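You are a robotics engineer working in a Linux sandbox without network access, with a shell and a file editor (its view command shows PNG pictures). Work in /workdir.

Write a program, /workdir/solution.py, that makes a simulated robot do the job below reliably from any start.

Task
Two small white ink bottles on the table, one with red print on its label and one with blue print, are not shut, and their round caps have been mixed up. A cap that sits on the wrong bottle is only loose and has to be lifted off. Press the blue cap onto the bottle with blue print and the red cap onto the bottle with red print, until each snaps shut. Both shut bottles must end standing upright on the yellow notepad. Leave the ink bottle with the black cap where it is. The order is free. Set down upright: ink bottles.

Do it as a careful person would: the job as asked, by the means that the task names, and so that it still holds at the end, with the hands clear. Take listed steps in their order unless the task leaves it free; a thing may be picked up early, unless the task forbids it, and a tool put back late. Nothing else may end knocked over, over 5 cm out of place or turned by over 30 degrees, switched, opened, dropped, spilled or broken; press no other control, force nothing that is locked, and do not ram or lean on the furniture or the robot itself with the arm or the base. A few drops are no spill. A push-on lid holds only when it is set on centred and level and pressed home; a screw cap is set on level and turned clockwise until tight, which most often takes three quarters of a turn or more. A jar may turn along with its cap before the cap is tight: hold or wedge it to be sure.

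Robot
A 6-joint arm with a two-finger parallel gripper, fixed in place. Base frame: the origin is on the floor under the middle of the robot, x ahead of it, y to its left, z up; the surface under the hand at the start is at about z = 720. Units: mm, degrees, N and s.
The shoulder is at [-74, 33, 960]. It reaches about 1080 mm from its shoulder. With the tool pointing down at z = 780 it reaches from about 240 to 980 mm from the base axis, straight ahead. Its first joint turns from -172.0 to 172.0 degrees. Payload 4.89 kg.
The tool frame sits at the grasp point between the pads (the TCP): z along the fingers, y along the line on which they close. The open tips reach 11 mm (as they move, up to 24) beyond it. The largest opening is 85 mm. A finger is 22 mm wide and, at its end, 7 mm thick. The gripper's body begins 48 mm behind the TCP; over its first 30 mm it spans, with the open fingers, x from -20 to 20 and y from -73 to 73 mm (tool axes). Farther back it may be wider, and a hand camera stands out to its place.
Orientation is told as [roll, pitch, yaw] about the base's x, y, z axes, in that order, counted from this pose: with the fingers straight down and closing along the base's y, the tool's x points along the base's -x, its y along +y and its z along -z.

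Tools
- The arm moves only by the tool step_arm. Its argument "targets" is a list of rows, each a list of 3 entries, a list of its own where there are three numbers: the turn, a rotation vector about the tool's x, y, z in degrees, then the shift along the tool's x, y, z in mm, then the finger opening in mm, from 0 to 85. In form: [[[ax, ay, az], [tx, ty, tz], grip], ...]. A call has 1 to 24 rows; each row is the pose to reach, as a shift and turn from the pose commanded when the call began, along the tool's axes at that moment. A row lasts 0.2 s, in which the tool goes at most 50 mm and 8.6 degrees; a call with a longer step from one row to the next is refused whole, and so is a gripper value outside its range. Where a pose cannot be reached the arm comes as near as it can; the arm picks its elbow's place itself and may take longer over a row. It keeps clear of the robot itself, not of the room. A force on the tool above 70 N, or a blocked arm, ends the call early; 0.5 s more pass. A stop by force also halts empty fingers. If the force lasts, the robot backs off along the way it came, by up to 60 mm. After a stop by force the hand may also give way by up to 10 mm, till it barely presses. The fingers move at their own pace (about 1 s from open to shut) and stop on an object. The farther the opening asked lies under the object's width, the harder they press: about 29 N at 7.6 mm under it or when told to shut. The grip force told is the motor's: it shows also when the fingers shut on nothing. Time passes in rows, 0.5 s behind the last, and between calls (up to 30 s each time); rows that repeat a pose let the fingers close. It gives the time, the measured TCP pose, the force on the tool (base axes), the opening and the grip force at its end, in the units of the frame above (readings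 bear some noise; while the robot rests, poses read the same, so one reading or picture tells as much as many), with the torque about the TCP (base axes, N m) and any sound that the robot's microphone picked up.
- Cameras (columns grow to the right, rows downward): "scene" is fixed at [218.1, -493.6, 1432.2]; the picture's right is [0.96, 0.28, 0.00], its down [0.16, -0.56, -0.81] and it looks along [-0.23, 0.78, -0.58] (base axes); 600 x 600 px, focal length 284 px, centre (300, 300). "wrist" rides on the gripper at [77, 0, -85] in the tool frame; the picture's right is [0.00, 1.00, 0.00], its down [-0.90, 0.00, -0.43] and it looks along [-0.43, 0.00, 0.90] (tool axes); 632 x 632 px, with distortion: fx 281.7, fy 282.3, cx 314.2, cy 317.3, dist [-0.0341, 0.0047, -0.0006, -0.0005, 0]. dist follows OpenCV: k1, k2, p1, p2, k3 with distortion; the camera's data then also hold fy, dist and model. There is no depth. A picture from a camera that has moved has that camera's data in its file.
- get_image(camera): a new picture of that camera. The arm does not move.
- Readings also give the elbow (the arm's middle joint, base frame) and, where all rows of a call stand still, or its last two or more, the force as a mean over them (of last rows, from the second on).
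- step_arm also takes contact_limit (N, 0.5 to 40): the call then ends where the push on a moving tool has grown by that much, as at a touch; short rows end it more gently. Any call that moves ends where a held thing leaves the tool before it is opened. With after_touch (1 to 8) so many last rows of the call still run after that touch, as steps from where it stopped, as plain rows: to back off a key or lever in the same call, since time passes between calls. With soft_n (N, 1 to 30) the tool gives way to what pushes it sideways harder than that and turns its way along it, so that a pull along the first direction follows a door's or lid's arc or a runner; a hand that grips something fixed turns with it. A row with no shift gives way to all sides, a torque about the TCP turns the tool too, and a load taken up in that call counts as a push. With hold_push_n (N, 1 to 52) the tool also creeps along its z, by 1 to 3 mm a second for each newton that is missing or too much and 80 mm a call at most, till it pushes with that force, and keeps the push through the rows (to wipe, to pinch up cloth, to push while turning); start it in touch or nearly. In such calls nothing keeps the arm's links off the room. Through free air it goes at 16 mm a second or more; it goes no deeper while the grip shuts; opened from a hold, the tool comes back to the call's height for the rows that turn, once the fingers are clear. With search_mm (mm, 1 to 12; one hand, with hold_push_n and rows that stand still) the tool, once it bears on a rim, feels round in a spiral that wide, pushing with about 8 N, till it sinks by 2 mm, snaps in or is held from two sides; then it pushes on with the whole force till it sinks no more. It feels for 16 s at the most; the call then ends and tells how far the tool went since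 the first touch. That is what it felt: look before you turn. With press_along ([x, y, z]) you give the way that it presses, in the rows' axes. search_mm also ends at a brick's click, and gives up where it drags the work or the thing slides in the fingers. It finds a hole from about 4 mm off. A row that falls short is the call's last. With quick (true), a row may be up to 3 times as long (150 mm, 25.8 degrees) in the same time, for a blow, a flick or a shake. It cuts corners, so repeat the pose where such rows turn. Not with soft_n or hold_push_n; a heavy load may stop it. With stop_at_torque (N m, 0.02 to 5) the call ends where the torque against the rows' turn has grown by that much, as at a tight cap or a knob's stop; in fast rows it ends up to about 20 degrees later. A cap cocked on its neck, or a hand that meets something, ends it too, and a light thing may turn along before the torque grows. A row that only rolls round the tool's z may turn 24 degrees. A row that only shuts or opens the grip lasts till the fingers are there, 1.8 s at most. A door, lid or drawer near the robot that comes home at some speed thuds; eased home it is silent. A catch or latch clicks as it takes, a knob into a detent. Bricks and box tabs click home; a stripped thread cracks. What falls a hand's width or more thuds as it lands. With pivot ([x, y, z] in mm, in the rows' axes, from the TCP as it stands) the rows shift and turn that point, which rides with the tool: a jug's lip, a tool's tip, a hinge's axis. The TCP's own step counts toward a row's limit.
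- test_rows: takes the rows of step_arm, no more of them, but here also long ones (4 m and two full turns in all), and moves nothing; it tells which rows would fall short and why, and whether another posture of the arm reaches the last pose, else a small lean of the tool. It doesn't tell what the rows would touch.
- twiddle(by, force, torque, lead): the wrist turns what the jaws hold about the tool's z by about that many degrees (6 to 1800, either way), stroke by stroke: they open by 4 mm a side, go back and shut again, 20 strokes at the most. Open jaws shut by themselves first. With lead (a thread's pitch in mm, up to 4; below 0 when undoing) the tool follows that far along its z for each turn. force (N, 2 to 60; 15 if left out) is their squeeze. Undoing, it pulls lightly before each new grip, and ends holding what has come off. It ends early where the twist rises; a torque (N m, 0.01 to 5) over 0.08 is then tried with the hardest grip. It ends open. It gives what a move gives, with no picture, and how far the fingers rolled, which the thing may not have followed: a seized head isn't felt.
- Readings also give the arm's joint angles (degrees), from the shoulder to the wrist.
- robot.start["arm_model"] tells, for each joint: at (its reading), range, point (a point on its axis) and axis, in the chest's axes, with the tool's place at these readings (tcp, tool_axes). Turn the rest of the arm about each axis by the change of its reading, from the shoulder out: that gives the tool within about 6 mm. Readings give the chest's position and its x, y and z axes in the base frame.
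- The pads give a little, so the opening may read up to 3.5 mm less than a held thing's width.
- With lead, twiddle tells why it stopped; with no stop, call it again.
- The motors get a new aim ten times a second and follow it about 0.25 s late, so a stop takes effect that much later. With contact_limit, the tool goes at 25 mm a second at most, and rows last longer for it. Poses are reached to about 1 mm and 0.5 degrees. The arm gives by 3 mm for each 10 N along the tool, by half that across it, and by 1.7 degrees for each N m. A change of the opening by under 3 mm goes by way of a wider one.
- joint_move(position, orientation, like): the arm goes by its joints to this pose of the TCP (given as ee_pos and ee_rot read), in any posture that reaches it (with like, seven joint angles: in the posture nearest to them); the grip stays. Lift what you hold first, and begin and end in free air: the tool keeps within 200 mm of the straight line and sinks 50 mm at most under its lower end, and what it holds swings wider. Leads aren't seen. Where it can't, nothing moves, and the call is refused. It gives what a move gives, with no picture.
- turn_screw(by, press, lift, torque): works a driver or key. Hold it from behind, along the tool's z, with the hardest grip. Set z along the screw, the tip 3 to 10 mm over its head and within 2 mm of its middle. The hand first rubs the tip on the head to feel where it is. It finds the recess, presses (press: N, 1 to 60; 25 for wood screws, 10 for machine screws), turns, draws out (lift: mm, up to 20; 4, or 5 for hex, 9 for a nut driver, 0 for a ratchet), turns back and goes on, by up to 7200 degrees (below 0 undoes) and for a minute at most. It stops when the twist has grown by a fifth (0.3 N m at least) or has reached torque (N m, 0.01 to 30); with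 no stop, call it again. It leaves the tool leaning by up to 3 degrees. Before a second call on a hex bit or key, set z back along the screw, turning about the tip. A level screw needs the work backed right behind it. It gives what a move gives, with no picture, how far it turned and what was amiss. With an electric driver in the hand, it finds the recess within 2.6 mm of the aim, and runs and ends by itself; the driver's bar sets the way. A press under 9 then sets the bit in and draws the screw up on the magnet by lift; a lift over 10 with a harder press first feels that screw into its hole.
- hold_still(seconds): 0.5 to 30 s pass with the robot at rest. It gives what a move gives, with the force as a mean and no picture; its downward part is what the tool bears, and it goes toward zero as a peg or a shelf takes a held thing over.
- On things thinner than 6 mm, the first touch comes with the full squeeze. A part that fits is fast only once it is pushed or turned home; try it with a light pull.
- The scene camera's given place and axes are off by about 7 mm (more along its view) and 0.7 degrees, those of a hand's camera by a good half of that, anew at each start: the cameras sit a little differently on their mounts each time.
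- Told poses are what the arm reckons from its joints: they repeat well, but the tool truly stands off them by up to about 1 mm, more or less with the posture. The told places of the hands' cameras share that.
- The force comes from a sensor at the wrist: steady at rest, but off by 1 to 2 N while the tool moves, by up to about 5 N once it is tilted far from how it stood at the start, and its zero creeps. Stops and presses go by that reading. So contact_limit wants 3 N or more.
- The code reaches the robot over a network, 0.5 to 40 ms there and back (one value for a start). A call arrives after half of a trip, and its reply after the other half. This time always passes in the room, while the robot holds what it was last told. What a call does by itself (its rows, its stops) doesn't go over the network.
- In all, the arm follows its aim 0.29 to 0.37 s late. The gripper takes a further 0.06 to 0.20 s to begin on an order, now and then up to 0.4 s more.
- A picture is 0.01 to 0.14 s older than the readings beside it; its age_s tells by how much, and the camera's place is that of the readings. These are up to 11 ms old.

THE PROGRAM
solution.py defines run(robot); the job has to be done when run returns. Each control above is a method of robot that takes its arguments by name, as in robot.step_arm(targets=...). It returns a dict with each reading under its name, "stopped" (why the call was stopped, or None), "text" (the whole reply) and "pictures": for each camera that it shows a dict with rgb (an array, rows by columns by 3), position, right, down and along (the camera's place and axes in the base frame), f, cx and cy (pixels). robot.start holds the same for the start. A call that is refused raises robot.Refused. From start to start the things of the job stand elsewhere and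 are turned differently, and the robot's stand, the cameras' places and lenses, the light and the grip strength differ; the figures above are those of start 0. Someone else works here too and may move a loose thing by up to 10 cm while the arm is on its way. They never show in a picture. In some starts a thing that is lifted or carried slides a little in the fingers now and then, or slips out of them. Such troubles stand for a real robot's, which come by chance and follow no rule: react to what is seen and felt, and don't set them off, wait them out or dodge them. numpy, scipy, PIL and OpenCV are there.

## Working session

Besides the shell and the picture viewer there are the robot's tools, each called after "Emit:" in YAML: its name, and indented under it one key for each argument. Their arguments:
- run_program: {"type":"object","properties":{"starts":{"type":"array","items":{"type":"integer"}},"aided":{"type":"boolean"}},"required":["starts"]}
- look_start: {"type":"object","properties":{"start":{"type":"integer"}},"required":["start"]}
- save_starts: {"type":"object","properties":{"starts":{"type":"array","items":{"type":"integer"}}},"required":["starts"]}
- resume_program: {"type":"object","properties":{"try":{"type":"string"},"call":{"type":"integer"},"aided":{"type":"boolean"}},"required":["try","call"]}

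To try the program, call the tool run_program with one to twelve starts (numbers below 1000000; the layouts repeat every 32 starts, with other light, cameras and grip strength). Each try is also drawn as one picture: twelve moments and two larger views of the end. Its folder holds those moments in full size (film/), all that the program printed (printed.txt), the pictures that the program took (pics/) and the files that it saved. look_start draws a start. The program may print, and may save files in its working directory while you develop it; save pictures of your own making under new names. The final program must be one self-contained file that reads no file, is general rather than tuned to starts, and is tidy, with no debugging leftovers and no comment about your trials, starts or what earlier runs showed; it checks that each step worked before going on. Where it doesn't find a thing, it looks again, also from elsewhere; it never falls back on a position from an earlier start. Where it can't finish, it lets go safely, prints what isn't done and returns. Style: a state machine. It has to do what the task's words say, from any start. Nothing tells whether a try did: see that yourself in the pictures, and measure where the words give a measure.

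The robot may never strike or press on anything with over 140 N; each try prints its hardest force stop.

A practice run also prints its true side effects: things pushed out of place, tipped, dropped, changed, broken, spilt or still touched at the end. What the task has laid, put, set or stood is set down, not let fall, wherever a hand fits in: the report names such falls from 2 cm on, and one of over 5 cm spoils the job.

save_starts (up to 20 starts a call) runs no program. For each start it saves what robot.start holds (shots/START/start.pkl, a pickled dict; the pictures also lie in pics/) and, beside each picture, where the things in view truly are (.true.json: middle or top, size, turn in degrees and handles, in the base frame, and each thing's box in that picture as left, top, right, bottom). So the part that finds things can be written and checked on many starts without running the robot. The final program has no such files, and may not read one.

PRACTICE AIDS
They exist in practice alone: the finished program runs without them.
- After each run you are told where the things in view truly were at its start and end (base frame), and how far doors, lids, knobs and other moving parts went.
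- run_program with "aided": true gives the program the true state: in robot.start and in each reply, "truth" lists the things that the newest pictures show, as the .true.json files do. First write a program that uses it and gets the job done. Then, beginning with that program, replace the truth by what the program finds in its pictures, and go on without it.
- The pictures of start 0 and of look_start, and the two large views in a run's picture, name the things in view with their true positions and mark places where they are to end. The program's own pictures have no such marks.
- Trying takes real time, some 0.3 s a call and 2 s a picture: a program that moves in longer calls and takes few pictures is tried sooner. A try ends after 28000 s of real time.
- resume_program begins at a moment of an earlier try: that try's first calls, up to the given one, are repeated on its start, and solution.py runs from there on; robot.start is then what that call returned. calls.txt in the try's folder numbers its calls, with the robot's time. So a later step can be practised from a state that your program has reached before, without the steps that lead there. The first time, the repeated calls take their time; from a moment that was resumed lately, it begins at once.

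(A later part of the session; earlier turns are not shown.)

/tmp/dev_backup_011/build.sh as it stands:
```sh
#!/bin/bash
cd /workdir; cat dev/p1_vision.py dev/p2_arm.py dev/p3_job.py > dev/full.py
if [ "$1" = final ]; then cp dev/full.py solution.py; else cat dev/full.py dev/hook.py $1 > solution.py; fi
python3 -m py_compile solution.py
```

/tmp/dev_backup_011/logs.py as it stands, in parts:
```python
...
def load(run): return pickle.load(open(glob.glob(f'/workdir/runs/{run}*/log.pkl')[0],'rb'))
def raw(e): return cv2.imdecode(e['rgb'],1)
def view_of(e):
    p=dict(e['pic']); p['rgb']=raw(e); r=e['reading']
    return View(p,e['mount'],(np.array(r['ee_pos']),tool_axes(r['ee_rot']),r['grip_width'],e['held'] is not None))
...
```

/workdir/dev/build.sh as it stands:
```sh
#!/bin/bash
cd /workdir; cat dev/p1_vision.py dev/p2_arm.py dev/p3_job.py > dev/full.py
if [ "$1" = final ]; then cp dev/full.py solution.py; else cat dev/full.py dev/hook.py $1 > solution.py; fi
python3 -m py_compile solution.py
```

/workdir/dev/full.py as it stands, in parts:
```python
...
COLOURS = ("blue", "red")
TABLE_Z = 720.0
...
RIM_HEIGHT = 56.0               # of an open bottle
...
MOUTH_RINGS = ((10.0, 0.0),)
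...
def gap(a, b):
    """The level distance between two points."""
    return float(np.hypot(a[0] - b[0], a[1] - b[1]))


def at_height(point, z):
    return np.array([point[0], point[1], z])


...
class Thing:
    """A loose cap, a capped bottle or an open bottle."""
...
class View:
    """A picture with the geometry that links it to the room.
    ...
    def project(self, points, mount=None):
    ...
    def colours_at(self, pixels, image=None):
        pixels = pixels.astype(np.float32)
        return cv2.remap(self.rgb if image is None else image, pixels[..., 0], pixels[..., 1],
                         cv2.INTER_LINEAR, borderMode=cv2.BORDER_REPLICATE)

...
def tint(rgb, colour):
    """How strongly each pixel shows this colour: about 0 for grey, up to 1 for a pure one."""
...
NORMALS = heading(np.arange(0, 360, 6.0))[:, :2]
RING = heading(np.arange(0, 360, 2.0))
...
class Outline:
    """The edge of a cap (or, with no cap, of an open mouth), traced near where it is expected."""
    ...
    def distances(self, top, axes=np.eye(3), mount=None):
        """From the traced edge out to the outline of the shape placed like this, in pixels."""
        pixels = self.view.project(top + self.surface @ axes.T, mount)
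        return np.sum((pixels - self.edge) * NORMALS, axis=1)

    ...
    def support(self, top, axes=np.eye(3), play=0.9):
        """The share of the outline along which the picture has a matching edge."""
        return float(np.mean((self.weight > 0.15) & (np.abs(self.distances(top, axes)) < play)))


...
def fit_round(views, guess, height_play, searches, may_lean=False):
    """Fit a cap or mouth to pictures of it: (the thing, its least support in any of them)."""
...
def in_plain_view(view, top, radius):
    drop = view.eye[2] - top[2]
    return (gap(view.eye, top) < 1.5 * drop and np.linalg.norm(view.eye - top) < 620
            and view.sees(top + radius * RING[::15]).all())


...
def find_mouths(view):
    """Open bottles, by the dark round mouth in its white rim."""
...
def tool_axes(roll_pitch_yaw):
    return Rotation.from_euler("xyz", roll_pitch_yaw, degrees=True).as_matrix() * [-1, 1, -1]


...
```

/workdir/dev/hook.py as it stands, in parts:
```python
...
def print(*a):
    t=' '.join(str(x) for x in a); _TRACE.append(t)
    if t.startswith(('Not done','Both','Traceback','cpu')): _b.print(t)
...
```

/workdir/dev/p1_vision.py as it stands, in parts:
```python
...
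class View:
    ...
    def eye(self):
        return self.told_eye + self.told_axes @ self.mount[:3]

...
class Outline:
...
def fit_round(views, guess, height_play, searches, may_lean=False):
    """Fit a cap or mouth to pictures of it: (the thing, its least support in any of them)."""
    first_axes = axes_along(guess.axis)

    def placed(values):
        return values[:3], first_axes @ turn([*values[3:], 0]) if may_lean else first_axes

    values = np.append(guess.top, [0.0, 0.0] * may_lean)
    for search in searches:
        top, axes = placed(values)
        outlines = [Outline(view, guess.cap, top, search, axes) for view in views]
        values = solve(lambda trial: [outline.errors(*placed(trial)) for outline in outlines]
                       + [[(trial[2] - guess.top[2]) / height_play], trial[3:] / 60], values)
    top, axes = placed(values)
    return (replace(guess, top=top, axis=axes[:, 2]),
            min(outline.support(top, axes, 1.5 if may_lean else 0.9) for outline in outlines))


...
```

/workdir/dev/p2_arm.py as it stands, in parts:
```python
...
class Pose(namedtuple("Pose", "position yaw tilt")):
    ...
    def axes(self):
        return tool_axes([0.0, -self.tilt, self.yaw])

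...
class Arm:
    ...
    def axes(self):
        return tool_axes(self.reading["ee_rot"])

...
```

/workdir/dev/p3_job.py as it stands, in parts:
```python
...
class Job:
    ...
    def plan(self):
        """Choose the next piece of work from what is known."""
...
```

View /tmp/a.png

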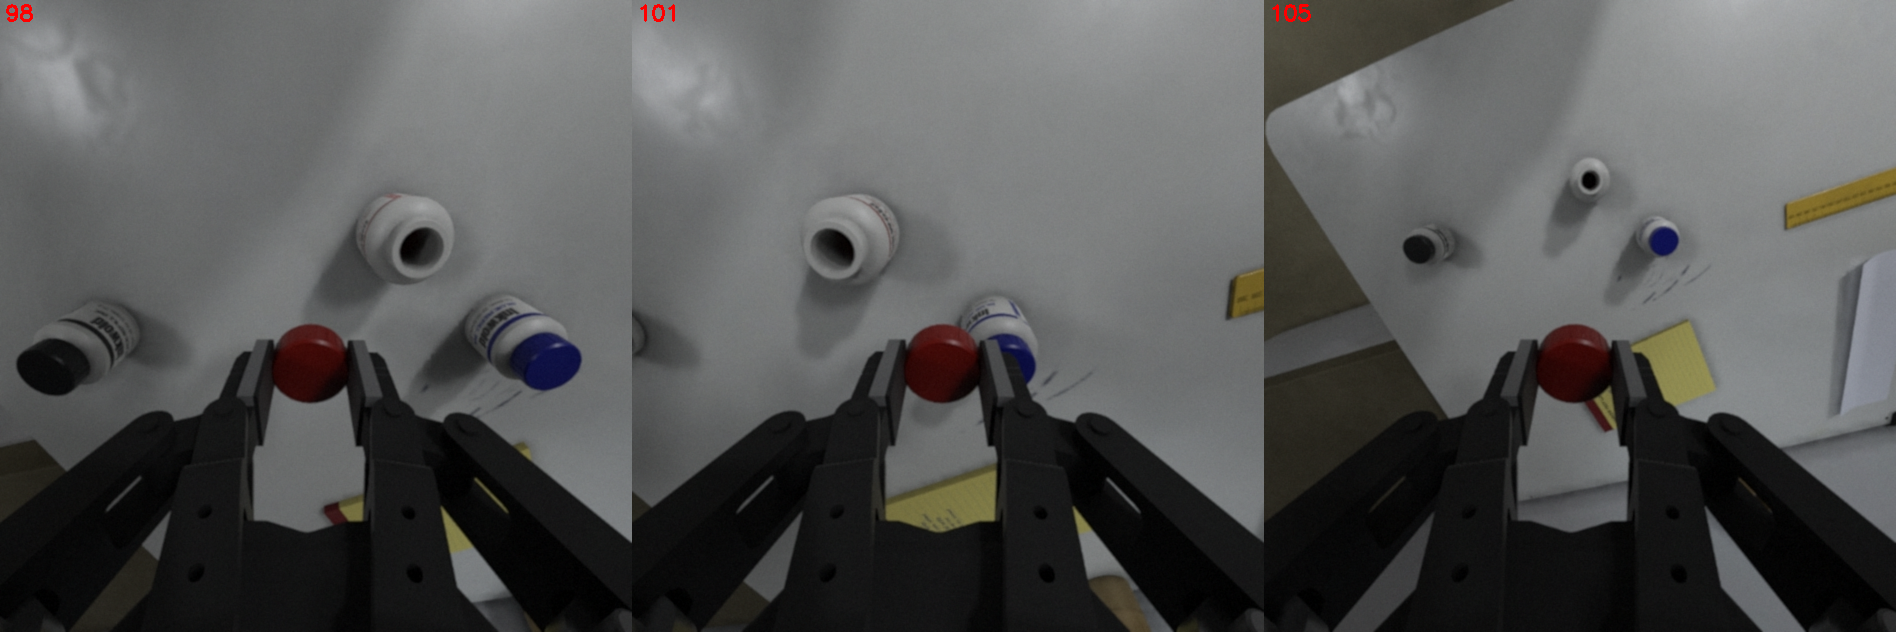

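```bash
cd /workdir/dev && ls && cat logs.py && cat > t_mouth64.py <<'EOF'
import pickle, sys, numpy as np, cv2
from full import *
np.set_printoptions(precision=2, suppress=True, linewidth=200)
L={e['n']:e for e in pickle.load(open('/workdir/runs/015_start64/log.pkl','rb'))}
def view(e):
    pic=dict(e['pic']); pic['rgb']=cv2.imdecode(e['rgb'],1)
    r=e['reading']
    return View(pic,e['mount'],(np.array(r['ee_pos']),tool_axes(r['ee_rot']),r['grip_width'],bool(e['held'])))
vs=[view(L[98]),view(L[101])]
print([ (t['name'],t['centre']) for t in L[98]['truth']])
g=Thing(np.array([200.3,480.0,776.0]),None,True)
f,s=fit_round(vs,g,20.0,(7.0,2.5,1.5,1.5)); print(f.top,s)
ims=[]
for v in vs:
  for top,search in ((g.top,7.0),(f.top,1.5)):
    o=Outline(v,None,top,search); print(o.support(f.top)); print(o.distances(f.top)); print(o.weight)
    c=v.project(g.top); x,y=int(c[0])-40,int(c[1])-40
    im=cv2.resize(np.clip(v.rgb[y:y+80,x:x+80]*200,0,255).astype(np.uint8),None,fx=6,fy=6,interpolation=cv2.INTER_CUBIC)
    for p,w in zip(o.edge,o.weight): cv2.circle(im,(int((p[0]-x+.5)*6),int((p[1]-y+.5)*6)),2,(255,0,0) if w>.15 else (0,0,255),-1)
    ims.append(im)
cv2.imwrite('/tmp/a.png',np.hstack(ims)[...,::-1])
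EOF
python3 t_mouth64.py
```

```text
build.sh
ctx.sh
fit0.py
full.py
hook.py
lib.py
logs.py
mont.py
p1_vision.py
p2_arm.py
p3_job.py
show.sh
states.sh
t_cons.py
t_detect.py
t_held.py
t_hollow.py
t_label.py
t_label2.py
t_mix.py
t_moved.py
t_pad.py
t_tumble.py
t_tumble2.py
x_drop.py
x_dropb.py
x_flip.py
import pickle,sys,glob
sys.path.insert(0,'/workdir/dev')
from full import *
np.set_printoptions(precision=2,suppress=True,linewidth=200)
def load(run): return pickle.load(open(glob.glob(f'/workdir/runs/{run}*/log.pkl')[0],'rb'))
def raw(e): return cv2.imdecode(e['rgb'],1)
def view_of(e):
    p=dict(e['pic']); p['rgb']=raw(e); r=e['reading']
    return View(p,e['mount'],(np.array(r['ee_pos']),tool_axes(r['ee_rot']),r['grip_width'],e['held'] is not None))
def sheet(run,ns,out='/tmp/a.png',cols=3,crop=None,scale=1):
    ims=[]
    for e in load(run):
        if e['n'] in ns:
            im=raw(e)[...,::-1].copy()
            if crop: im=im[crop[1]:crop[3],crop[0]:crop[2]]
            im=cv2.resize(im,None,fx=scale,fy=scale,interpolation=cv2.INTER_CUBIC)
            cv2.putText(im,str(e['n']),(5,20),0,.7,(0,0,255),2); ims.append(im)
    while len(ims)%cols: ims.append(ims[0]*0)
    cv2.imwrite(out,np.vstack([np.hstack(ims[i:i+cols]) for i in range(0,len(ims),cols)]))
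if __name__=='__main__':
    sheet(sys.argv[1],[int(x) for x in sys.argv[2:]])
[('ink refill pot', [137.0, 565.0, 748.0]), ('ink refill pot', [200.0, 480.0, 748.0]), ('test log pad', [198.0, 796.0, 724.0]), ('refill pot cap', [260.0, 507.0, 804.0]), ('refill pot cap', [137.0, 565.0, 772.0]), ('refill pot cap', [410.0, 490.0, 772.0]), ('ink refill pot', [410.0, 490.0, 748.0])]
[199.88 479.37 777.29] 0.5833333333333334
0.7333333333333333
[ 0.19  0.32  0.45  0.45  0.63  0.76  0.75  0.94  0.59  5.84  5.83  5.88  6.34  6.63  6.74  6.56  6.39  6.24  6.1   5.97  5.48  4.76  4.22  0.9   0.76  0.74  0.8   0.87  0.73  0.72  0.67  0.39  0.24
  0.36  0.35  0.3   0.17  0.15  0.09  0.19  0.25 -0.09 -0.11 -0.15 -0.22 -0.32 -0.44 -0.42 -0.34 -0.36 -0.31 -0.31 -0.31 -0.17 -0.03  0.06 -0.    0.05  0.22  0.22]
[1.   1.   1.   1.   1.   1.   1.   1.   0.85 0.83 0.89 0.83 0.78 0.85 0.   0.   0.   0.   0.   0.   1.   1.   0.98 1.   1.   1.   1.   1.   1.   1.   1.   1.   1.   1.   1.   1.   1.   1.   1.
 1.   1.   1.   1.   1.   1.   1.   1.   1.   1.   1.   1.   1.   1.   1.   1.   1.   1.   1.   1.   1.  ]
0.8
[ 0.15  0.24  0.34  0.4   0.47  0.67  0.63  0.85  0.87  0.33  0.51  0.62  1.75  1.75  1.75  1.75  1.75  1.75  1.75  1.75  1.75  1.75  1.75  0.98  0.77  0.72  0.81  0.84  0.68  0.71  0.53  0.27  0.26
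  0.36  0.27  0.24  0.09  0.08  0.11  0.22 -0.01 -0.2  -0.2  -0.27 -0.35 -0.46 -0.5  -0.42 -0.41 -0.34 -0.31 -0.34 -0.31 -0.13 -0.02  0.04 -0.    0.    0.2   0.21]
[1.   1.   1.   1.   1.   1.   1.   1.   1.   0.78 0.72 0.42 0.   0.   0.   0.   0.   0.   0.   0.   0.   0.   0.   1.   1.   1.   1.   1.   1.   1.   1.   1.   1.   1.   1.   1.   1.   1.   1.
 1.   1.   1.   1.   1.   1.   1.   1.   1.   1.   1.   1.   1.   1.   1.   1.   1.   1.   1.   1.   1.  ]
0.55
[ 0.82  0.7   0.39  0.3   0.32  0.23  0.   -0.07  0.05  0.06  0.22  0.51  0.87  1.44  1.93  2.    2.35  2.92  3.21  3.    2.78  2.93  5.3   5.43  4.82  3.17  0.34  0.27 -0.2   0.24  0.24  0.29  0.45
  0.25  0.38  0.39  0.52  0.57  0.58  0.54  0.73  0.87  0.95  0.89  0.93  1.06  1.25  1.29  1.35  1.47  1.42  1.42  1.36  1.16  1.07  0.94  0.92  0.73  0.68  0.72]
[1.   1.   1.   1.   1.   1.   1.   1.   1.   1.   0.9  0.79 0.71 0.62 0.59 0.55 0.46 0.39 0.42 0.48 0.4  0.35 0.28 0.26 0.36 0.33 0.38 0.46 0.58 0.72 0.83 0.97 1.   1.   1.   1.   1.   1.   1.
 1.   1.   1.   1.   1.   1.   1.   1.   1.   1.   1.   1.   1.   1.   1.   1.   1.   1.   1.   1.   1.  ]
0.5833333333333334
[ 0.76  0.76  0.44  0.29  0.31  0.26  0.06 -0.08  0.04  0.06  0.28  0.59  0.92  1.6   1.75  1.75  1.75  1.01  1.75  1.75  1.75  1.75  0.81  1.75  1.75  0.45  0.29 -0.13  0.02  0.3   0.18  0.42  0.35
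  0.26  0.41  0.42  0.53  0.57  0.58  0.55  0.7   0.81  0.95  0.87  0.89  0.98  1.17  1.27  1.31  1.4   1.39  1.38  1.35  1.26  1.09  0.94  0.91  0.76  0.65  0.67]
[1.   1.   1.   1.   1.   1.   1.   1.   1.   1.   0.91 0.76 0.68 0.6  0.   0.   0.   0.24 0.   0.   0.   0.   0.26 0.   0.   0.32 0.48 0.45 0.67 0.73 0.92 1.   1.   1.   1.   1.   1.   1.   1.
 1.   1.   1.   1.   1.   1.   1.   1.   1.   1.   1.   1.   1.   1.   1.   1.   1.   1.   1.   1.   1.  ]
```

View /tmp/a.png

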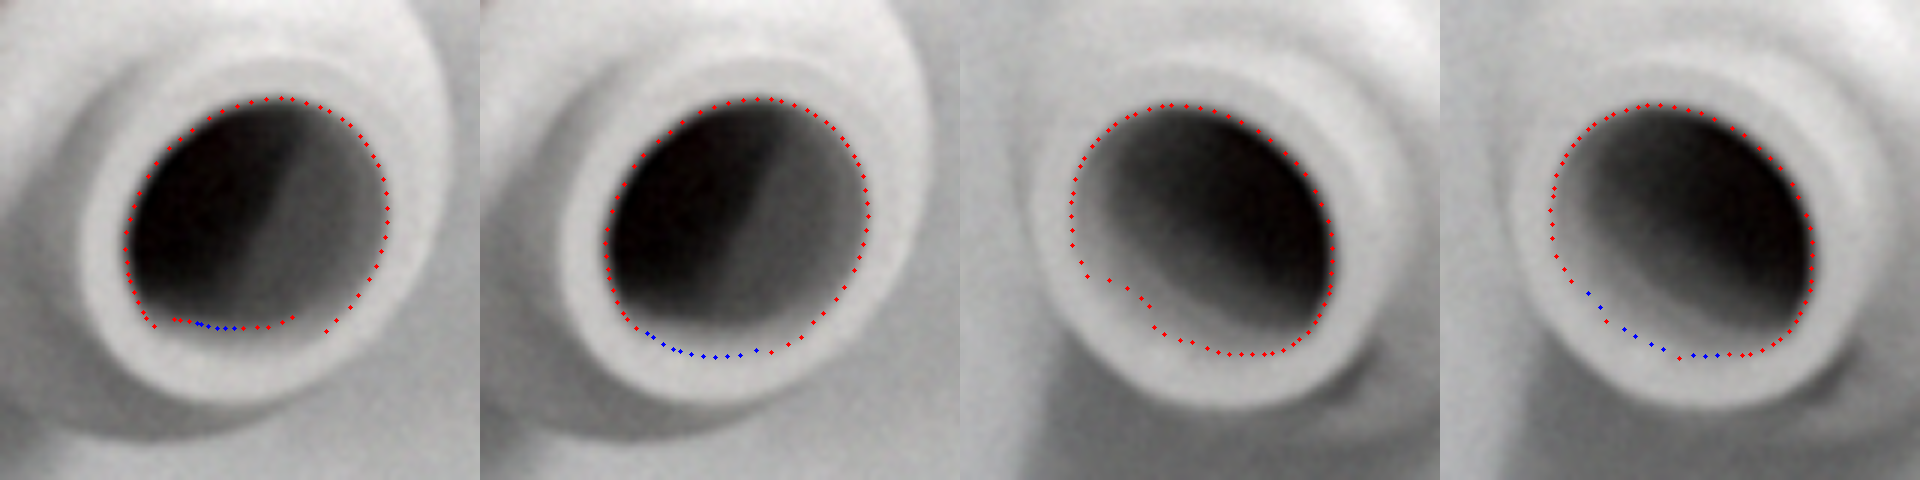

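```bash
cd /workdir/dev && nproc && ls ../runs | wc -l && ls ../runs/*/log.pkl | wc -l && cat > t_mouths.py <<'EOF'
import glob,sys,pickle
from logs import *
from multiprocessing import Pool
def one(path):
    out=[]
    L=pickle.load(open(path,'rb'))
    for e in L:
        if not e.get('truth') or e['mount'] is None or not np.any(e['mount']): continue
        pots=[np.array(t['centre'],float) for t in e['truth'] if t['name']=='ink refill pot']
        caps=[np.array(t['centre'],float) for t in e['truth'] if t['name']=='refill pot cap']
        opens=[p for p in pots if abs(p[2]-748)<2 and not any(gap(p,c)<12 and c[2]<p[2]+45 for c in caps)]
        if not opens: continue
        v=view_of(e)
        found=find_mouths(v)
        for p in opens:
            top=at_height(p,776.0)
            if not in_plain_view(v,top,13): continue
            b,s=fit_round([v],Thing(top,None,True),1.0,(3.0,1.5))
            o=Outline(v,None,b.top,1.5)
            d=o.distances(b.top)[o.weight>.15]
            out.append((path.split('/')[-2],e['n'],np.linalg.norm(v.eye-top),gap(v.eye,top),any(gap(f.top,top)<10 for f in found),s,o.support(b.top,play=1.5),gap(b.top,top),np.median(d) if len(d) else 9))
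    return out
if __name__=='__main__':
    paths=sorted(glob.glob('/workdir/runs/01[0-5]*/log.pkl'))
    R=sum(Pool(4).map(one,paths),[])
    pickle.dump(R,open('/tmp/mouths.pkl','wb'))
    print(len(R),'missed',sum(not r[4] for r in R))
    for r in R:
        if not r[4] or r[5]<0.7: print('%s %d dist %.0f off %.0f found %s sup %.2f sup1.5 %.2f err %.1f bias %.2f'%r)
EOF
time python3 t_mouths.py | tail -80
```

```text
2
45
45multiprocessing.pool.RemoteTraceback: 
"""
Traceback (most recent call last):
  File "/workdir/dev/t_mouths.py", line 14, in one
    found=find_mouths(v)
  File "/workdir/dev/full.py", line 389, in find_mouths
    points, rgb, seen = view.plan(level, view.eye, reach, 1.25)
                        ~~~~~~~~~^^^^^^^^^^^^^^^^^^^^^^^^^^^^^^
  File "/workdir/dev/full.py", line 204, in plan
    return points, self.colours_at(self.project(points)), self.sees(points)
                   ~~~~~~~~~~~~~~~^^^^^^^^^^^^^^^^^^^^^^
  File "/workdir/dev/full.py", line 196, in colours_at
    return cv2.remap(self.rgb if image is None else image, pixels[..., 0], pixels[..., 1],
           ~~~~~~~~~^^^^^^^^^^^^^^^^^^^^^^^^^^^^^^^^^^^^^^^^^^^^^^^^^^^^^^^^^^^^^^^^^^^^^^
cv2.error: OpenCV(4.12.0) /io/opencv/modules/imgproc/src/imgwarp.cpp:1703: error: (-215:Assertion failed) !_map1.empty() in function 'remap'

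"""

The above exception was the direct cause of the following exception:

Traceback (most recent call last):
  File "/workdir/dev/t_mouths.py", line 25, in <module>
    R=sum(Pool(4).map(one,paths),[])
          ~~~~~~~~~~~^^^^^^^^^^^
cv2.error: OpenCV(4.12.0) /io/opencv/modules/imgproc/src/imgwarp.cpp:1703: error: (-215:Assertion failed) !_map1.empty() in function 'remap'


real	1m50.007s
user	3m21.316s
sys	0m8.220s
```

```bash
cd /workdir/dev && sed -i 's/        v=view_of(e)/        v=view_of(e)\n        if v.eye[2]<830: continue/; s/Pool(4)/Pool(2)/' t_mouths.py && time python3 t_mouths.py | tail -80
```

```text
593 missed 5
010_start12 42 dist 139 off 58 found True sup 0.65 sup1.5 0.75 err 1.4 bias -0.03
010_start15 38 dist 146 off 62 found True sup 0.68 sup1.5 0.78 err 0.7 bias 0.04
010_start6 42 dist 146 off 61 found True sup 0.67 sup1.5 0.78 err 0.7 bias 0.08
011_start37 49 dist 145 off 61 found True sup 0.68 sup1.5 0.83 err 1.2 bias 0.08
011_start47 55 dist 142 off 57 found True sup 0.67 sup1.5 0.82 err 1.5 bias -0.03
011_start47 90 dist 143 off 58 found False sup 0.82 sup1.5 0.92 err 1.4 bias -0.05
013_start32 66 dist 333 off 10 found False sup 0.57 sup1.5 0.68 err 1.4 bias 0.49
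013_start32 227 dist 333 off 6 found False sup 0.43 sup1.5 0.67 err 1.7 bias 0.45
013_start32 258 dist 286 off 3 found False sup 0.53 sup1.5 0.88 err 0.5 bias 0.66
013_start33 91 dist 264 off 23 found True sup 0.62 sup1.5 0.77 err 0.5 bias 0.34
015_start43 57 dist 143 off 59 found True sup 0.67 sup1.5 0.73 err 1.2 bias 0.08
015_start64 105 dist 324 off 14 found False sup 0.57 sup1.5 0.70 err 0.3 bias 0.56
real	1m49.580s
user	3m20.631s
sys	0m6.597s
```

```bash
cd /workdir/dev && python3 - <<'EOF'
s=open('p1_vision.py').read()
old='''    top, axes = placed(values)
    return (replace(guess, top=top, axis=axes[:, 2]),
            min(outline.support(top, axes, 1.5 if may_lean else 0.9) for outline in outlines))
'''
new='''    top, axes = placed(values)
    play = 0.9 if guess.cap and not may_lean else 1.5
    return (replace(guess, top=top, axis=axes[:, 2]),
            min(outline.support(top, axes, play) for outline in outlines))
'''
assert old in s
open('p1_vision.py','w').write(s.replace(old,new))
EOF
./build.sh && cat > t_mouths2.py <<'EOF'
import glob,sys,pickle
from logs import *
from multiprocessing import Pool
def one(path):
    out=[];n=0
    for e in pickle.load(open(path,'rb')):
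        if not e.get('truth') or e['mount'] is None: continue
        pots=[np.array(t['centre'],float) for t in e['truth'] if t['name']=='ink refill pot']
        caps=[np.array(t['centre'],float) for t in e['truth'] if t['name']=='refill pot cap']
        opens=[p for p in pots if not any(gap(p,c)<12 and c[2]<p[2]+32 for c in caps)]
        v=view_of(e)
        if v.eye[2]<900: continue
        n+=1
        for f in find_mouths(v):
            if not any(gap(f.top,p)<25 for p in opens): out.append((path.split('/')[-2],e['n'],f.top.round(),round(v.eye[2])))
    return n,out
if __name__=='__main__':
    paths=sorted(glob.glob('/workdir/runs/01[0-5]*/log.pkl'))
    R=Pool(2).map(one,paths)
    print(sum(r[0] for r in R))
    for r in R:
        for x in r[1]: print(x)
EOF
time python3 t_mouths2.py | tail -40
```

```text
('015_start35', 9, array([353., 535., 776.]), 927)
('015_start35', 15, array([143., 571., 776.]), 926)
('015_start35', 24, array([355., 538., 776.]), 927)
('015_start35', 104, array([362., 542., 776.]), 963)
('015_start35', 143, array([355., 542., 776.]), 966)
('015_start35', 169, array([363., 542., 776.]), 966)
('015_start38', 12, array([533., 641., 776.]), 957)
('015_start38', 12, array([222., 776., 776.]), 957)
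('015_start38', 24, array([528., 642., 776.]), 927)
('015_start38', 36, array([530., 639., 776.]), 959)
('015_start38', 36, array([216., 776., 776.]), 959)
('015_start38', 70, array([216., 775., 776.]), 955)
('015_start38', 138, array([530., 639., 776.]), 960)
('015_start39', 9, array([186., 574., 776.]), 927)
('015_start39', 12, array([185., 579., 776.]), 957)
('015_start39', 36, array([188., 575., 776.]), 954)
('015_start39', 71, array([188., 575., 776.]), 951)
('015_start40', 30, array([448., 676., 776.]), 928)
('015_start40', 39, array([461., 659., 776.]), 960)
('015_start40', 148, array([234., 798., 776.]), 960)
('015_start42', 9, array([357., 468., 776.]), 928)
('015_start42', 9, array([125., 551., 776.]), 928)
('015_start42', 18, array([363., 470., 776.]), 959)
('015_start42', 18, array([128., 558., 776.]), 959)
('015_start42', 21, array([139., 601., 776.]), 927)
('015_start42', 30, array([130., 555., 776.]), 928)
('015_start42', 42, array([362., 473., 776.]), 959)
('015_start42', 42, array([126., 564., 776.]), 959)
('015_start42', 92, array([362., 473., 776.]), 958)
('015_start42', 157, array([362., 473., 776.]), 961)
('015_start43', 12, array([652.,  77., 776.]), 957)
('015_start44', 74, array([621., 109., 776.]), 955)
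('015_start46', 12, array([461., 493., 776.]), 957)
('015_start46', 24, array([456., 493., 776.]), 927)
('015_start46', 36, array([459., 494., 776.]), 957)
('015_start46', 71, array([459., 494., 776.]), 955)
('015_start46', 133, array([459., 495., 776.]), 959)
('015_start66', 9, array([692., 190., 776.]), 927)
('015_start66', 27, array([700., 209., 776.]), 928)
('015_start67', 3, array([367., 551., 776.]), 1104)
real	3m51.585s
user	7m6.080s
sys	0m16.911s
```

```bash
cd /workdir/dev && cat > t_x.py <<'EOF'
from logs import *
ims=[]
for run,n in (('015_start35',9),('015_start38',12),('015_start39',9),('015_start42',9),('015_start43',12),('015_start67',3)):
    e=[e for e in load(run) if e['n']==n][0]; v=view_of(e); im=raw(e)[...,::-1].copy()
    print(run,[(t['name'],t['centre']) for t in e['truth']])
    for f in find_mouths(v):
        c=v.project(f.top); cv2.circle(im,(int(c[0]),int(c[1])),25,(0,255,0),1)
        o=Outline(v,None,f.top,1.5); print('  ',f.top,o.support(f.top),o.support(f.top,play=1.5))
    ims.append(im)
cv2.imwrite('/tmp/a.png',np.vstack([np.hstack(ims[:3]),np.hstack(ims[3:])]))
EOF
python3 t_x.py
```

```text
015_start35 [('ink refill pot', [96.0, 591.0, 748.0]), ('ink refill pot', [200.0, 551.0, 748.0]), ('test log pad', [73.0, 822.0, 724.0]), ('refill pot cap', [200.0, 551.0, 772.0]), ('refill pot cap', [300.0, 670.0, 727.0]), ('refill pot cap', [410.0, 561.0, 772.0]), ('ink refill pot', [410.0, 561.0, 748.0]), ('ruler', [-190.0, 588.0, 721.0])]
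   [353.25 535.07 776.03] 0.5166666666666667 0.6833333333333333
   [103.48 584.23 775.44] 0.75 0.7833333333333333
015_start38 [('ink refill pot', [198.0, 834.0, 748.0]), ('ink refill pot', [371.0, 650.0, 748.0]), ('test log pad', [384.0, 903.0, 724.0]), ('refill pot cap', [371.0, 650.0, 772.0]), ('refill pot cap', [400.0, 720.0, 727.0]), ('refill pot cap', [581.0, 660.0, 772.0]), ('ink refill pot', [581.0, 660.0, 748.0])]
   [532.95 641.03 775.91] 0.48333333333333334 0.65
   [221.77 776.28 776.24] 0.65 0.75
015_start39 [('ink refill pot', [189.0, 621.0, 748.0]), ('ink refill pot', [250.0, 543.0, 748.0]), ('test log pad', [273.0, 845.0, 724.0]), ('refill pot cap', [250.0, 543.0, 772.0]), ('refill pot cap', [350.0, 670.0, 727.0]), ('refill pot cap', [460.0, 553.0, 772.0]), ('ink refill pot', [460.0, 553.0, 748.0]), ('ruler', [-140.0, 588.0, 721.0])]
   [186.02 573.7  775.92] 0.43333333333333335 0.6166666666666667
   [185.92 623.01 775.91] 1.0 1.0
015_start42 [('ink refill pot', [113.0, 614.0, 748.0]), ('ink refill pot', [200.0, 484.0, 748.0]), ('test log pad', [94.0, 777.0, 724.0]), ('refill pot cap', [200.0, 484.0, 772.0]), ('refill pot cap', [410.0, 494.0, 772.0]), ('ink refill pot', [410.0, 494.0, 748.0]), ('refill pot cap', [300.0, 720.0, 727.0])]
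   [357.47 467.65 775.97] 0.55 0.65
   [125.07 551.38 776.21] 0.6 0.7
015_start43 [('ink refill pot', [453.0, 495.0, 748.0]), ('ink refill pot', [548.0, 194.0, 748.0]), ('test log pad', [774.0, 397.0, 724.0]), ('refill pot cap', [548.0, 194.0, 772.0]), ('refill pot cap', [704.0, 53.0, 772.0]), ('refill pot cap', [721.0, 226.0, 727.0]), ('ink refill pot', [704.0, 53.0, 748.0]), ('ruler', [317.0, 515.0, 721.0])]
   [652.02  76.89 775.95] 0.5 0.65
015_start67 [('ink refill pot', [96.0, 591.0, 748.0]), ('ink refill pot', [200.0, 551.0, 748.0]), ('test log pad', [73.0, 822.0, 724.0]), ('refill pot cap', [200.0, 551.0, 772.0]), ('refill pot cap', [300.0, 670.0, 727.0]), ('ruler', [-190.0, 588.0, 721.0]), ('refill pot cap', [410.0, 561.0, 772.0]), ('ink refill pot', [410.0, 561.0, 748.0])]
   [367.19 551.5  776.02] 0.4 0.6
   [ 99.08 590.1  775.77] 0.7833333333333333 0.8666666666666667
```

View /tmp/a.png

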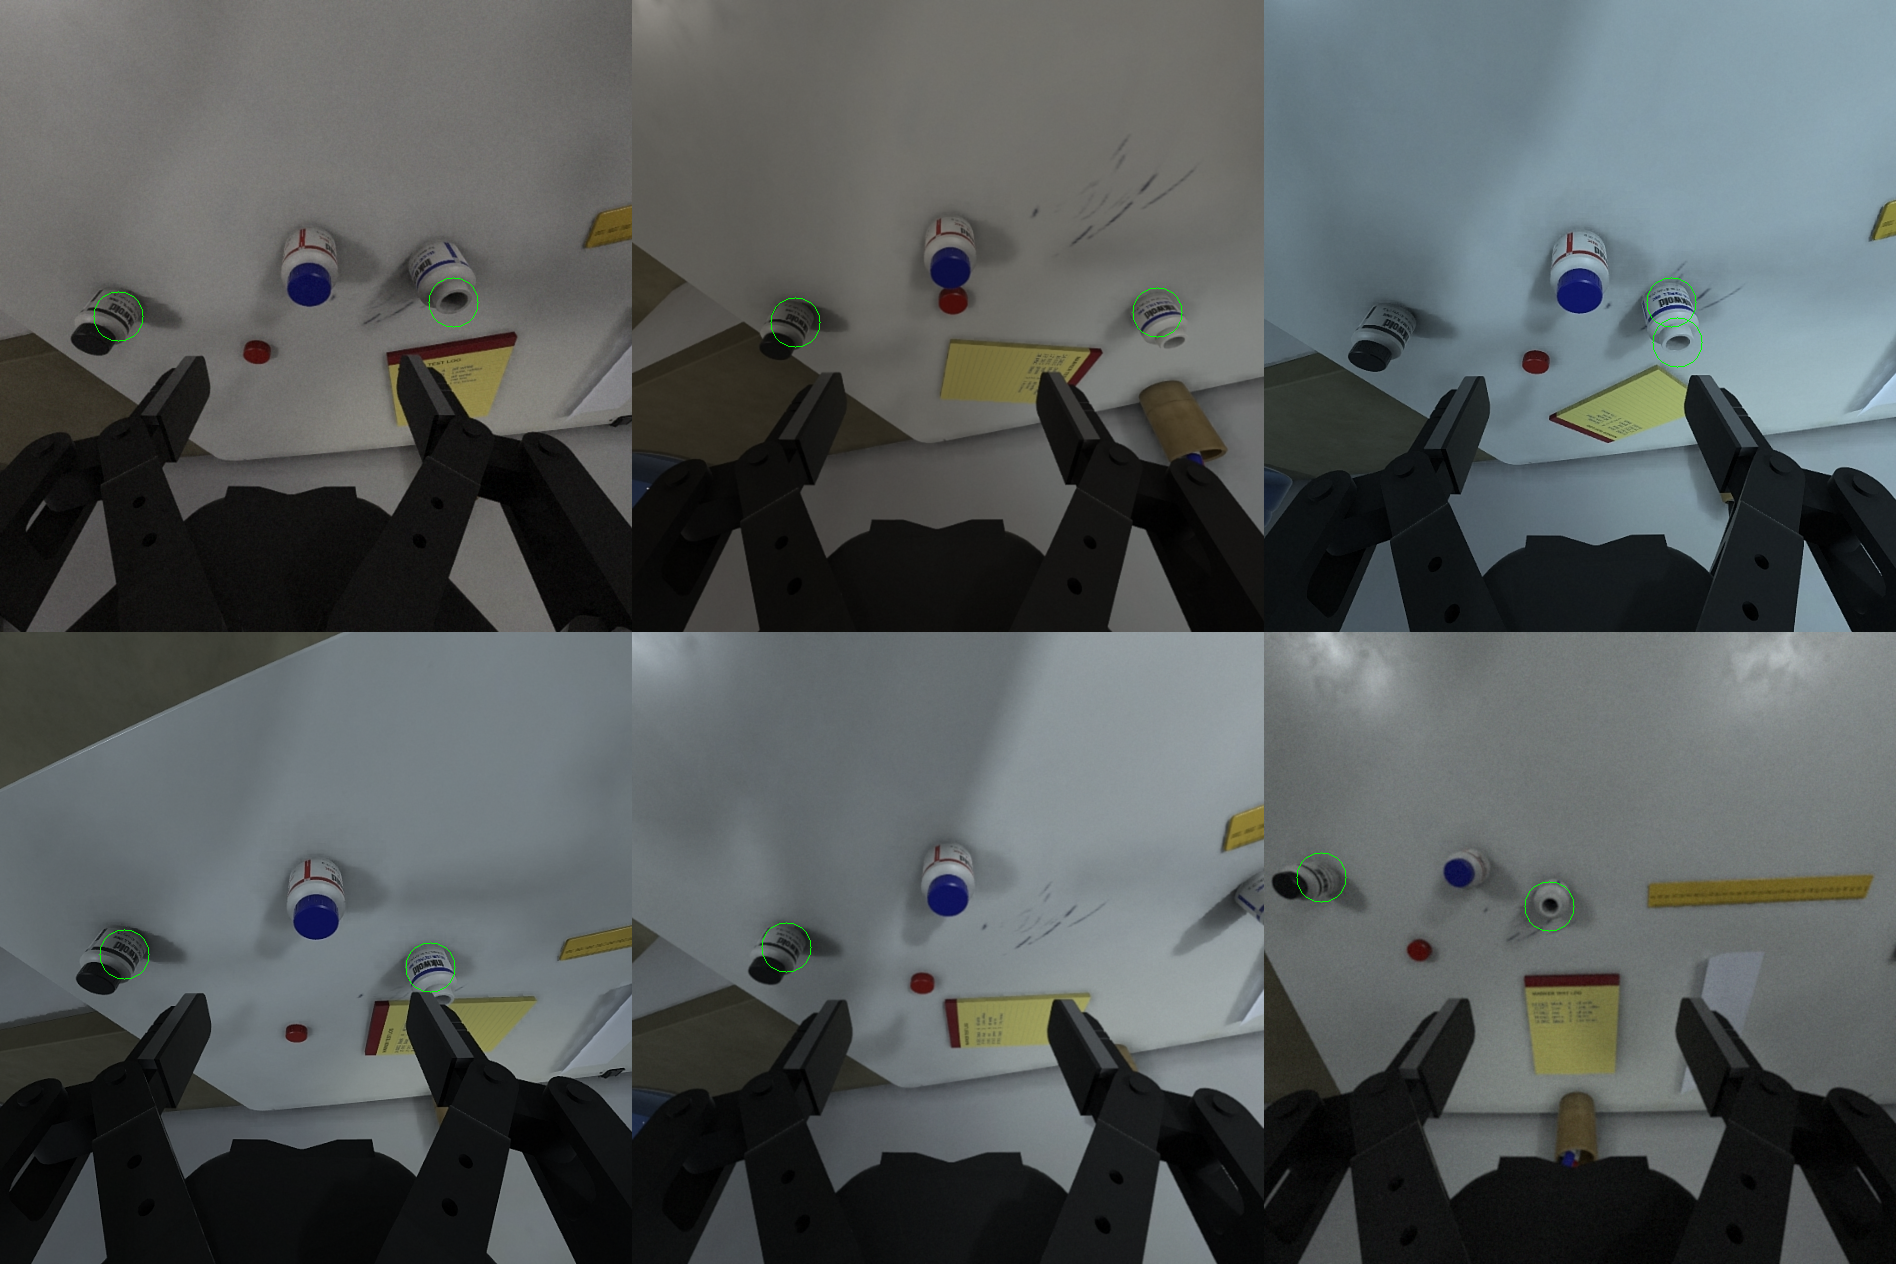

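```bash
cd /workdir/dev && cat > t_mouths3.py <<'EOF'
import glob,sys,pickle
from logs import *
from multiprocessing import Pool
def cands(view):
    level, radius = TABLE_Z + RIM_HEIGHT, MOUTH_RINGS[0][0]
    reach = min(480.0, 1.5 * (view.eye[2] - level))
    points, rgb, seen = view.plan(level, view.eye, reach, 1.25)
    light = cv2.GaussianBlur(np.log(rgb.mean(-1) + 0.15), (0, 0), 1.0)
    slope_y, slope_x = np.gradient(light)
    score = np.zeros_like(light)
    for dx, dy in NORMALS[::3]:
        outward = np.clip((slope_x * dx + slope_y * dy) / 0.05, -1, 1)
        score += ndimage.shift(outward, np.round(np.array([-dy, -dx]) * radius / 1.25), order=0)
    score *= seen / len(NORMALS[::3])
    for row, column in np.argwhere((score > 0.5) & (score == ndimage.maximum_filter(score, 15))):
        guess = points[row, column]
        if not in_plain_view(view, guess, radius + 3): continue
        bottle, support = fit_round([view], Thing(guess, None, True), 1.0, (3.0, 1.5))
        o=Outline(view,None,bottle.top,1.5)
        polar=view.colours_at(view.project(bottle.top+np.arange(0,18,.5)[:,None,None]*RING[None,::3]))
        yield dict(top=bottle.top,score=score[row,column],s15=support,s09=o.support(bottle.top),polar=polar.astype(np.float16),dist=np.linalg.norm(view.eye-bottle.top),off=gap(view.eye,bottle.top))
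def one(path):
    out=[]
    for e in pickle.load(open(path,'rb')):
        if not e.get('truth') or e['mount'] is None: continue
        pots=[np.array(t['centre'],float) for t in e['truth'] if t['name']=='ink refill pot']
        caps=[np.array(t['centre'],float) for t in e['truth'] if t['name']=='refill pot cap']
        opens=[p for p in pots if not any(gap(p,c)<12 and c[2]<p[2]+32 for c in caps)]
        v=view_of(e)
        if v.eye[2]<880: continue
        for c in cands(v):
            c.update(run=path.split('/')[-2],n=e['n'],err=min([gap(c['top'],p) for p in opens],default=999),cal=bool(np.any(e['mount'])))
            out.append(c)
    return out
if __name__=='__main__':
    paths=sorted(glob.glob('/workdir/runs/01[0-5]*/log.pkl'))
    R=sum(Pool(2).map(one,paths),[])
    pickle.dump(R,open('/tmp/cands.pkl','wb')); print(len(R))
EOF
time python3 t_mouths3.py
```

```text
32222
real	5m30.325s
user	10m8.003s
sys	0m12.471s
```

```bash
cd /workdir/dev && cat > t_mouths4.py <<'EOF'
import pickle
from full import *
np.set_printoptions(precision=2,suppress=True,linewidth=200)
R=pickle.load(open('/tmp/cands.pkl','rb'))
rows=[]
for c in R:
    if c['s15']<0.5: continue
    P=c['polar'].astype(np.float32); g=P.mean(-1)
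    rim,inside=P[24],P[10]
    plain = max(np.median(tint(part, colour)) for part in (rim, inside) for colour in COLOURS)
    base=plain<0.3 and np.percentile(rim.mean(1),15)>0.3 and inside.mean()<0.75*rim.mean()
    if not base: continue
    r=g[24]
    c['even']=np.percentile(r,5)/np.percentile(r,90)
    c['dark']=inside.mean()/rim.mean()
    c['peak']=g[:13].max()/np.median(r)
    c['peak90']=np.percentile(g[:13],95)/np.median(r)
    c['rimb']=np.median(r)
    c['true']=c['err']<(6 if c['cal'] else 22)
    rows.append(c)
T=[c for c in rows if c['true']];F=[c for c in rows if not c['true']]
print(len(T),len(F))
for k in 'score s15 s09 even dark peak peak90 rimb'.split():
    print(k,'T',np.percentile([c[k] for c in T],[0,0.5,2,10,50,90,98,99.5,100]),'F',np.percentile([c[k] for c in F],[0,1,10,50,90,99,100]))
def count(name,f):
    print(name,'true kept',sum(map(f,T)),'/',len(T),'false kept',sum(map(f,F)))
count('old',lambda c:c['score']>.6 and c['s09']>.6)
for ev in (.6,.65,.7,.75,.8):
  for s in (.55,.6):
    count('even %.2f s %.2f'%(ev,s),lambda c:c['score']>.6 and c['s15']>s and c['even']>ev)
pickle.dump(rows,open('/tmp/rows.pkl','wb'))
EOF
python3 t_mouths4.py
```

```text
3766 525
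score T [0.8 1.  1.  1.  1.  1.  1.  1.  1. ] F [0.51 0.54 0.6  0.75 0.86 0.94 0.97]
s15 T [0.5  0.52 0.57 0.8  0.98 1.   1.   1.   1.  ] F [0.5  0.5  0.5  0.58 0.7  0.78 0.85]
s09 T [0.23 0.37 0.43 0.77 0.95 1.   1.   1.   1.  ] F [0.25 0.3  0.38 0.47 0.58 0.71 0.75]
even T [0.11 0.67 0.72 0.88 0.95 0.98 0.99 0.99 0.99] F [0.16 0.18 0.26 0.37 0.47 0.56 0.66]
dark T [0.02 0.02 0.02 0.14 0.3  0.45 0.53 0.58 0.75] F [0.38 0.49 0.56 0.65 0.73 0.75 0.75]
peak T [0.04 0.21 0.23 0.3  0.61 0.74 0.8  0.84 0.9 ] F [0.65 0.8  0.89 1.24 1.41 1.51 1.64]
peak90 T [0.03 0.05 0.06 0.25 0.5  0.66 0.72 0.74 0.82] F [0.54 0.66 0.82 1.15 1.32 1.43 1.46]
rimb T [0.7  0.79 0.84 0.89 0.95 1.02 1.05 1.08 1.1 ] F [0.34 0.35 0.45 0.61 0.83 0.91 0.95]
old true kept 3531 / 3766 false kept 34
even 0.60 s 0.55 true kept 3690 / 3766 false kept 2
even 0.60 s 0.60 true kept 3616 / 3766 false kept 1
even 0.65 s 0.55 true kept 3686 / 3766 false kept 1
even 0.65 s 0.60 true kept 3615 / 3766 false kept 1
even 0.70 s 0.55 true kept 3654 / 3766 false kept 0
even 0.70 s 0.60 true kept 3590 / 3766 false kept 0
even 0.75 s 0.55 true kept 3606 / 3766 false kept 0
even 0.75 s 0.60 true kept 3562 / 3766 false kept 0
even 0.80 s 0.55 true kept 3561 / 3766 false kept 0
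even 0.80 s 0.60 true kept 3536 / 3766 false kept 0
```

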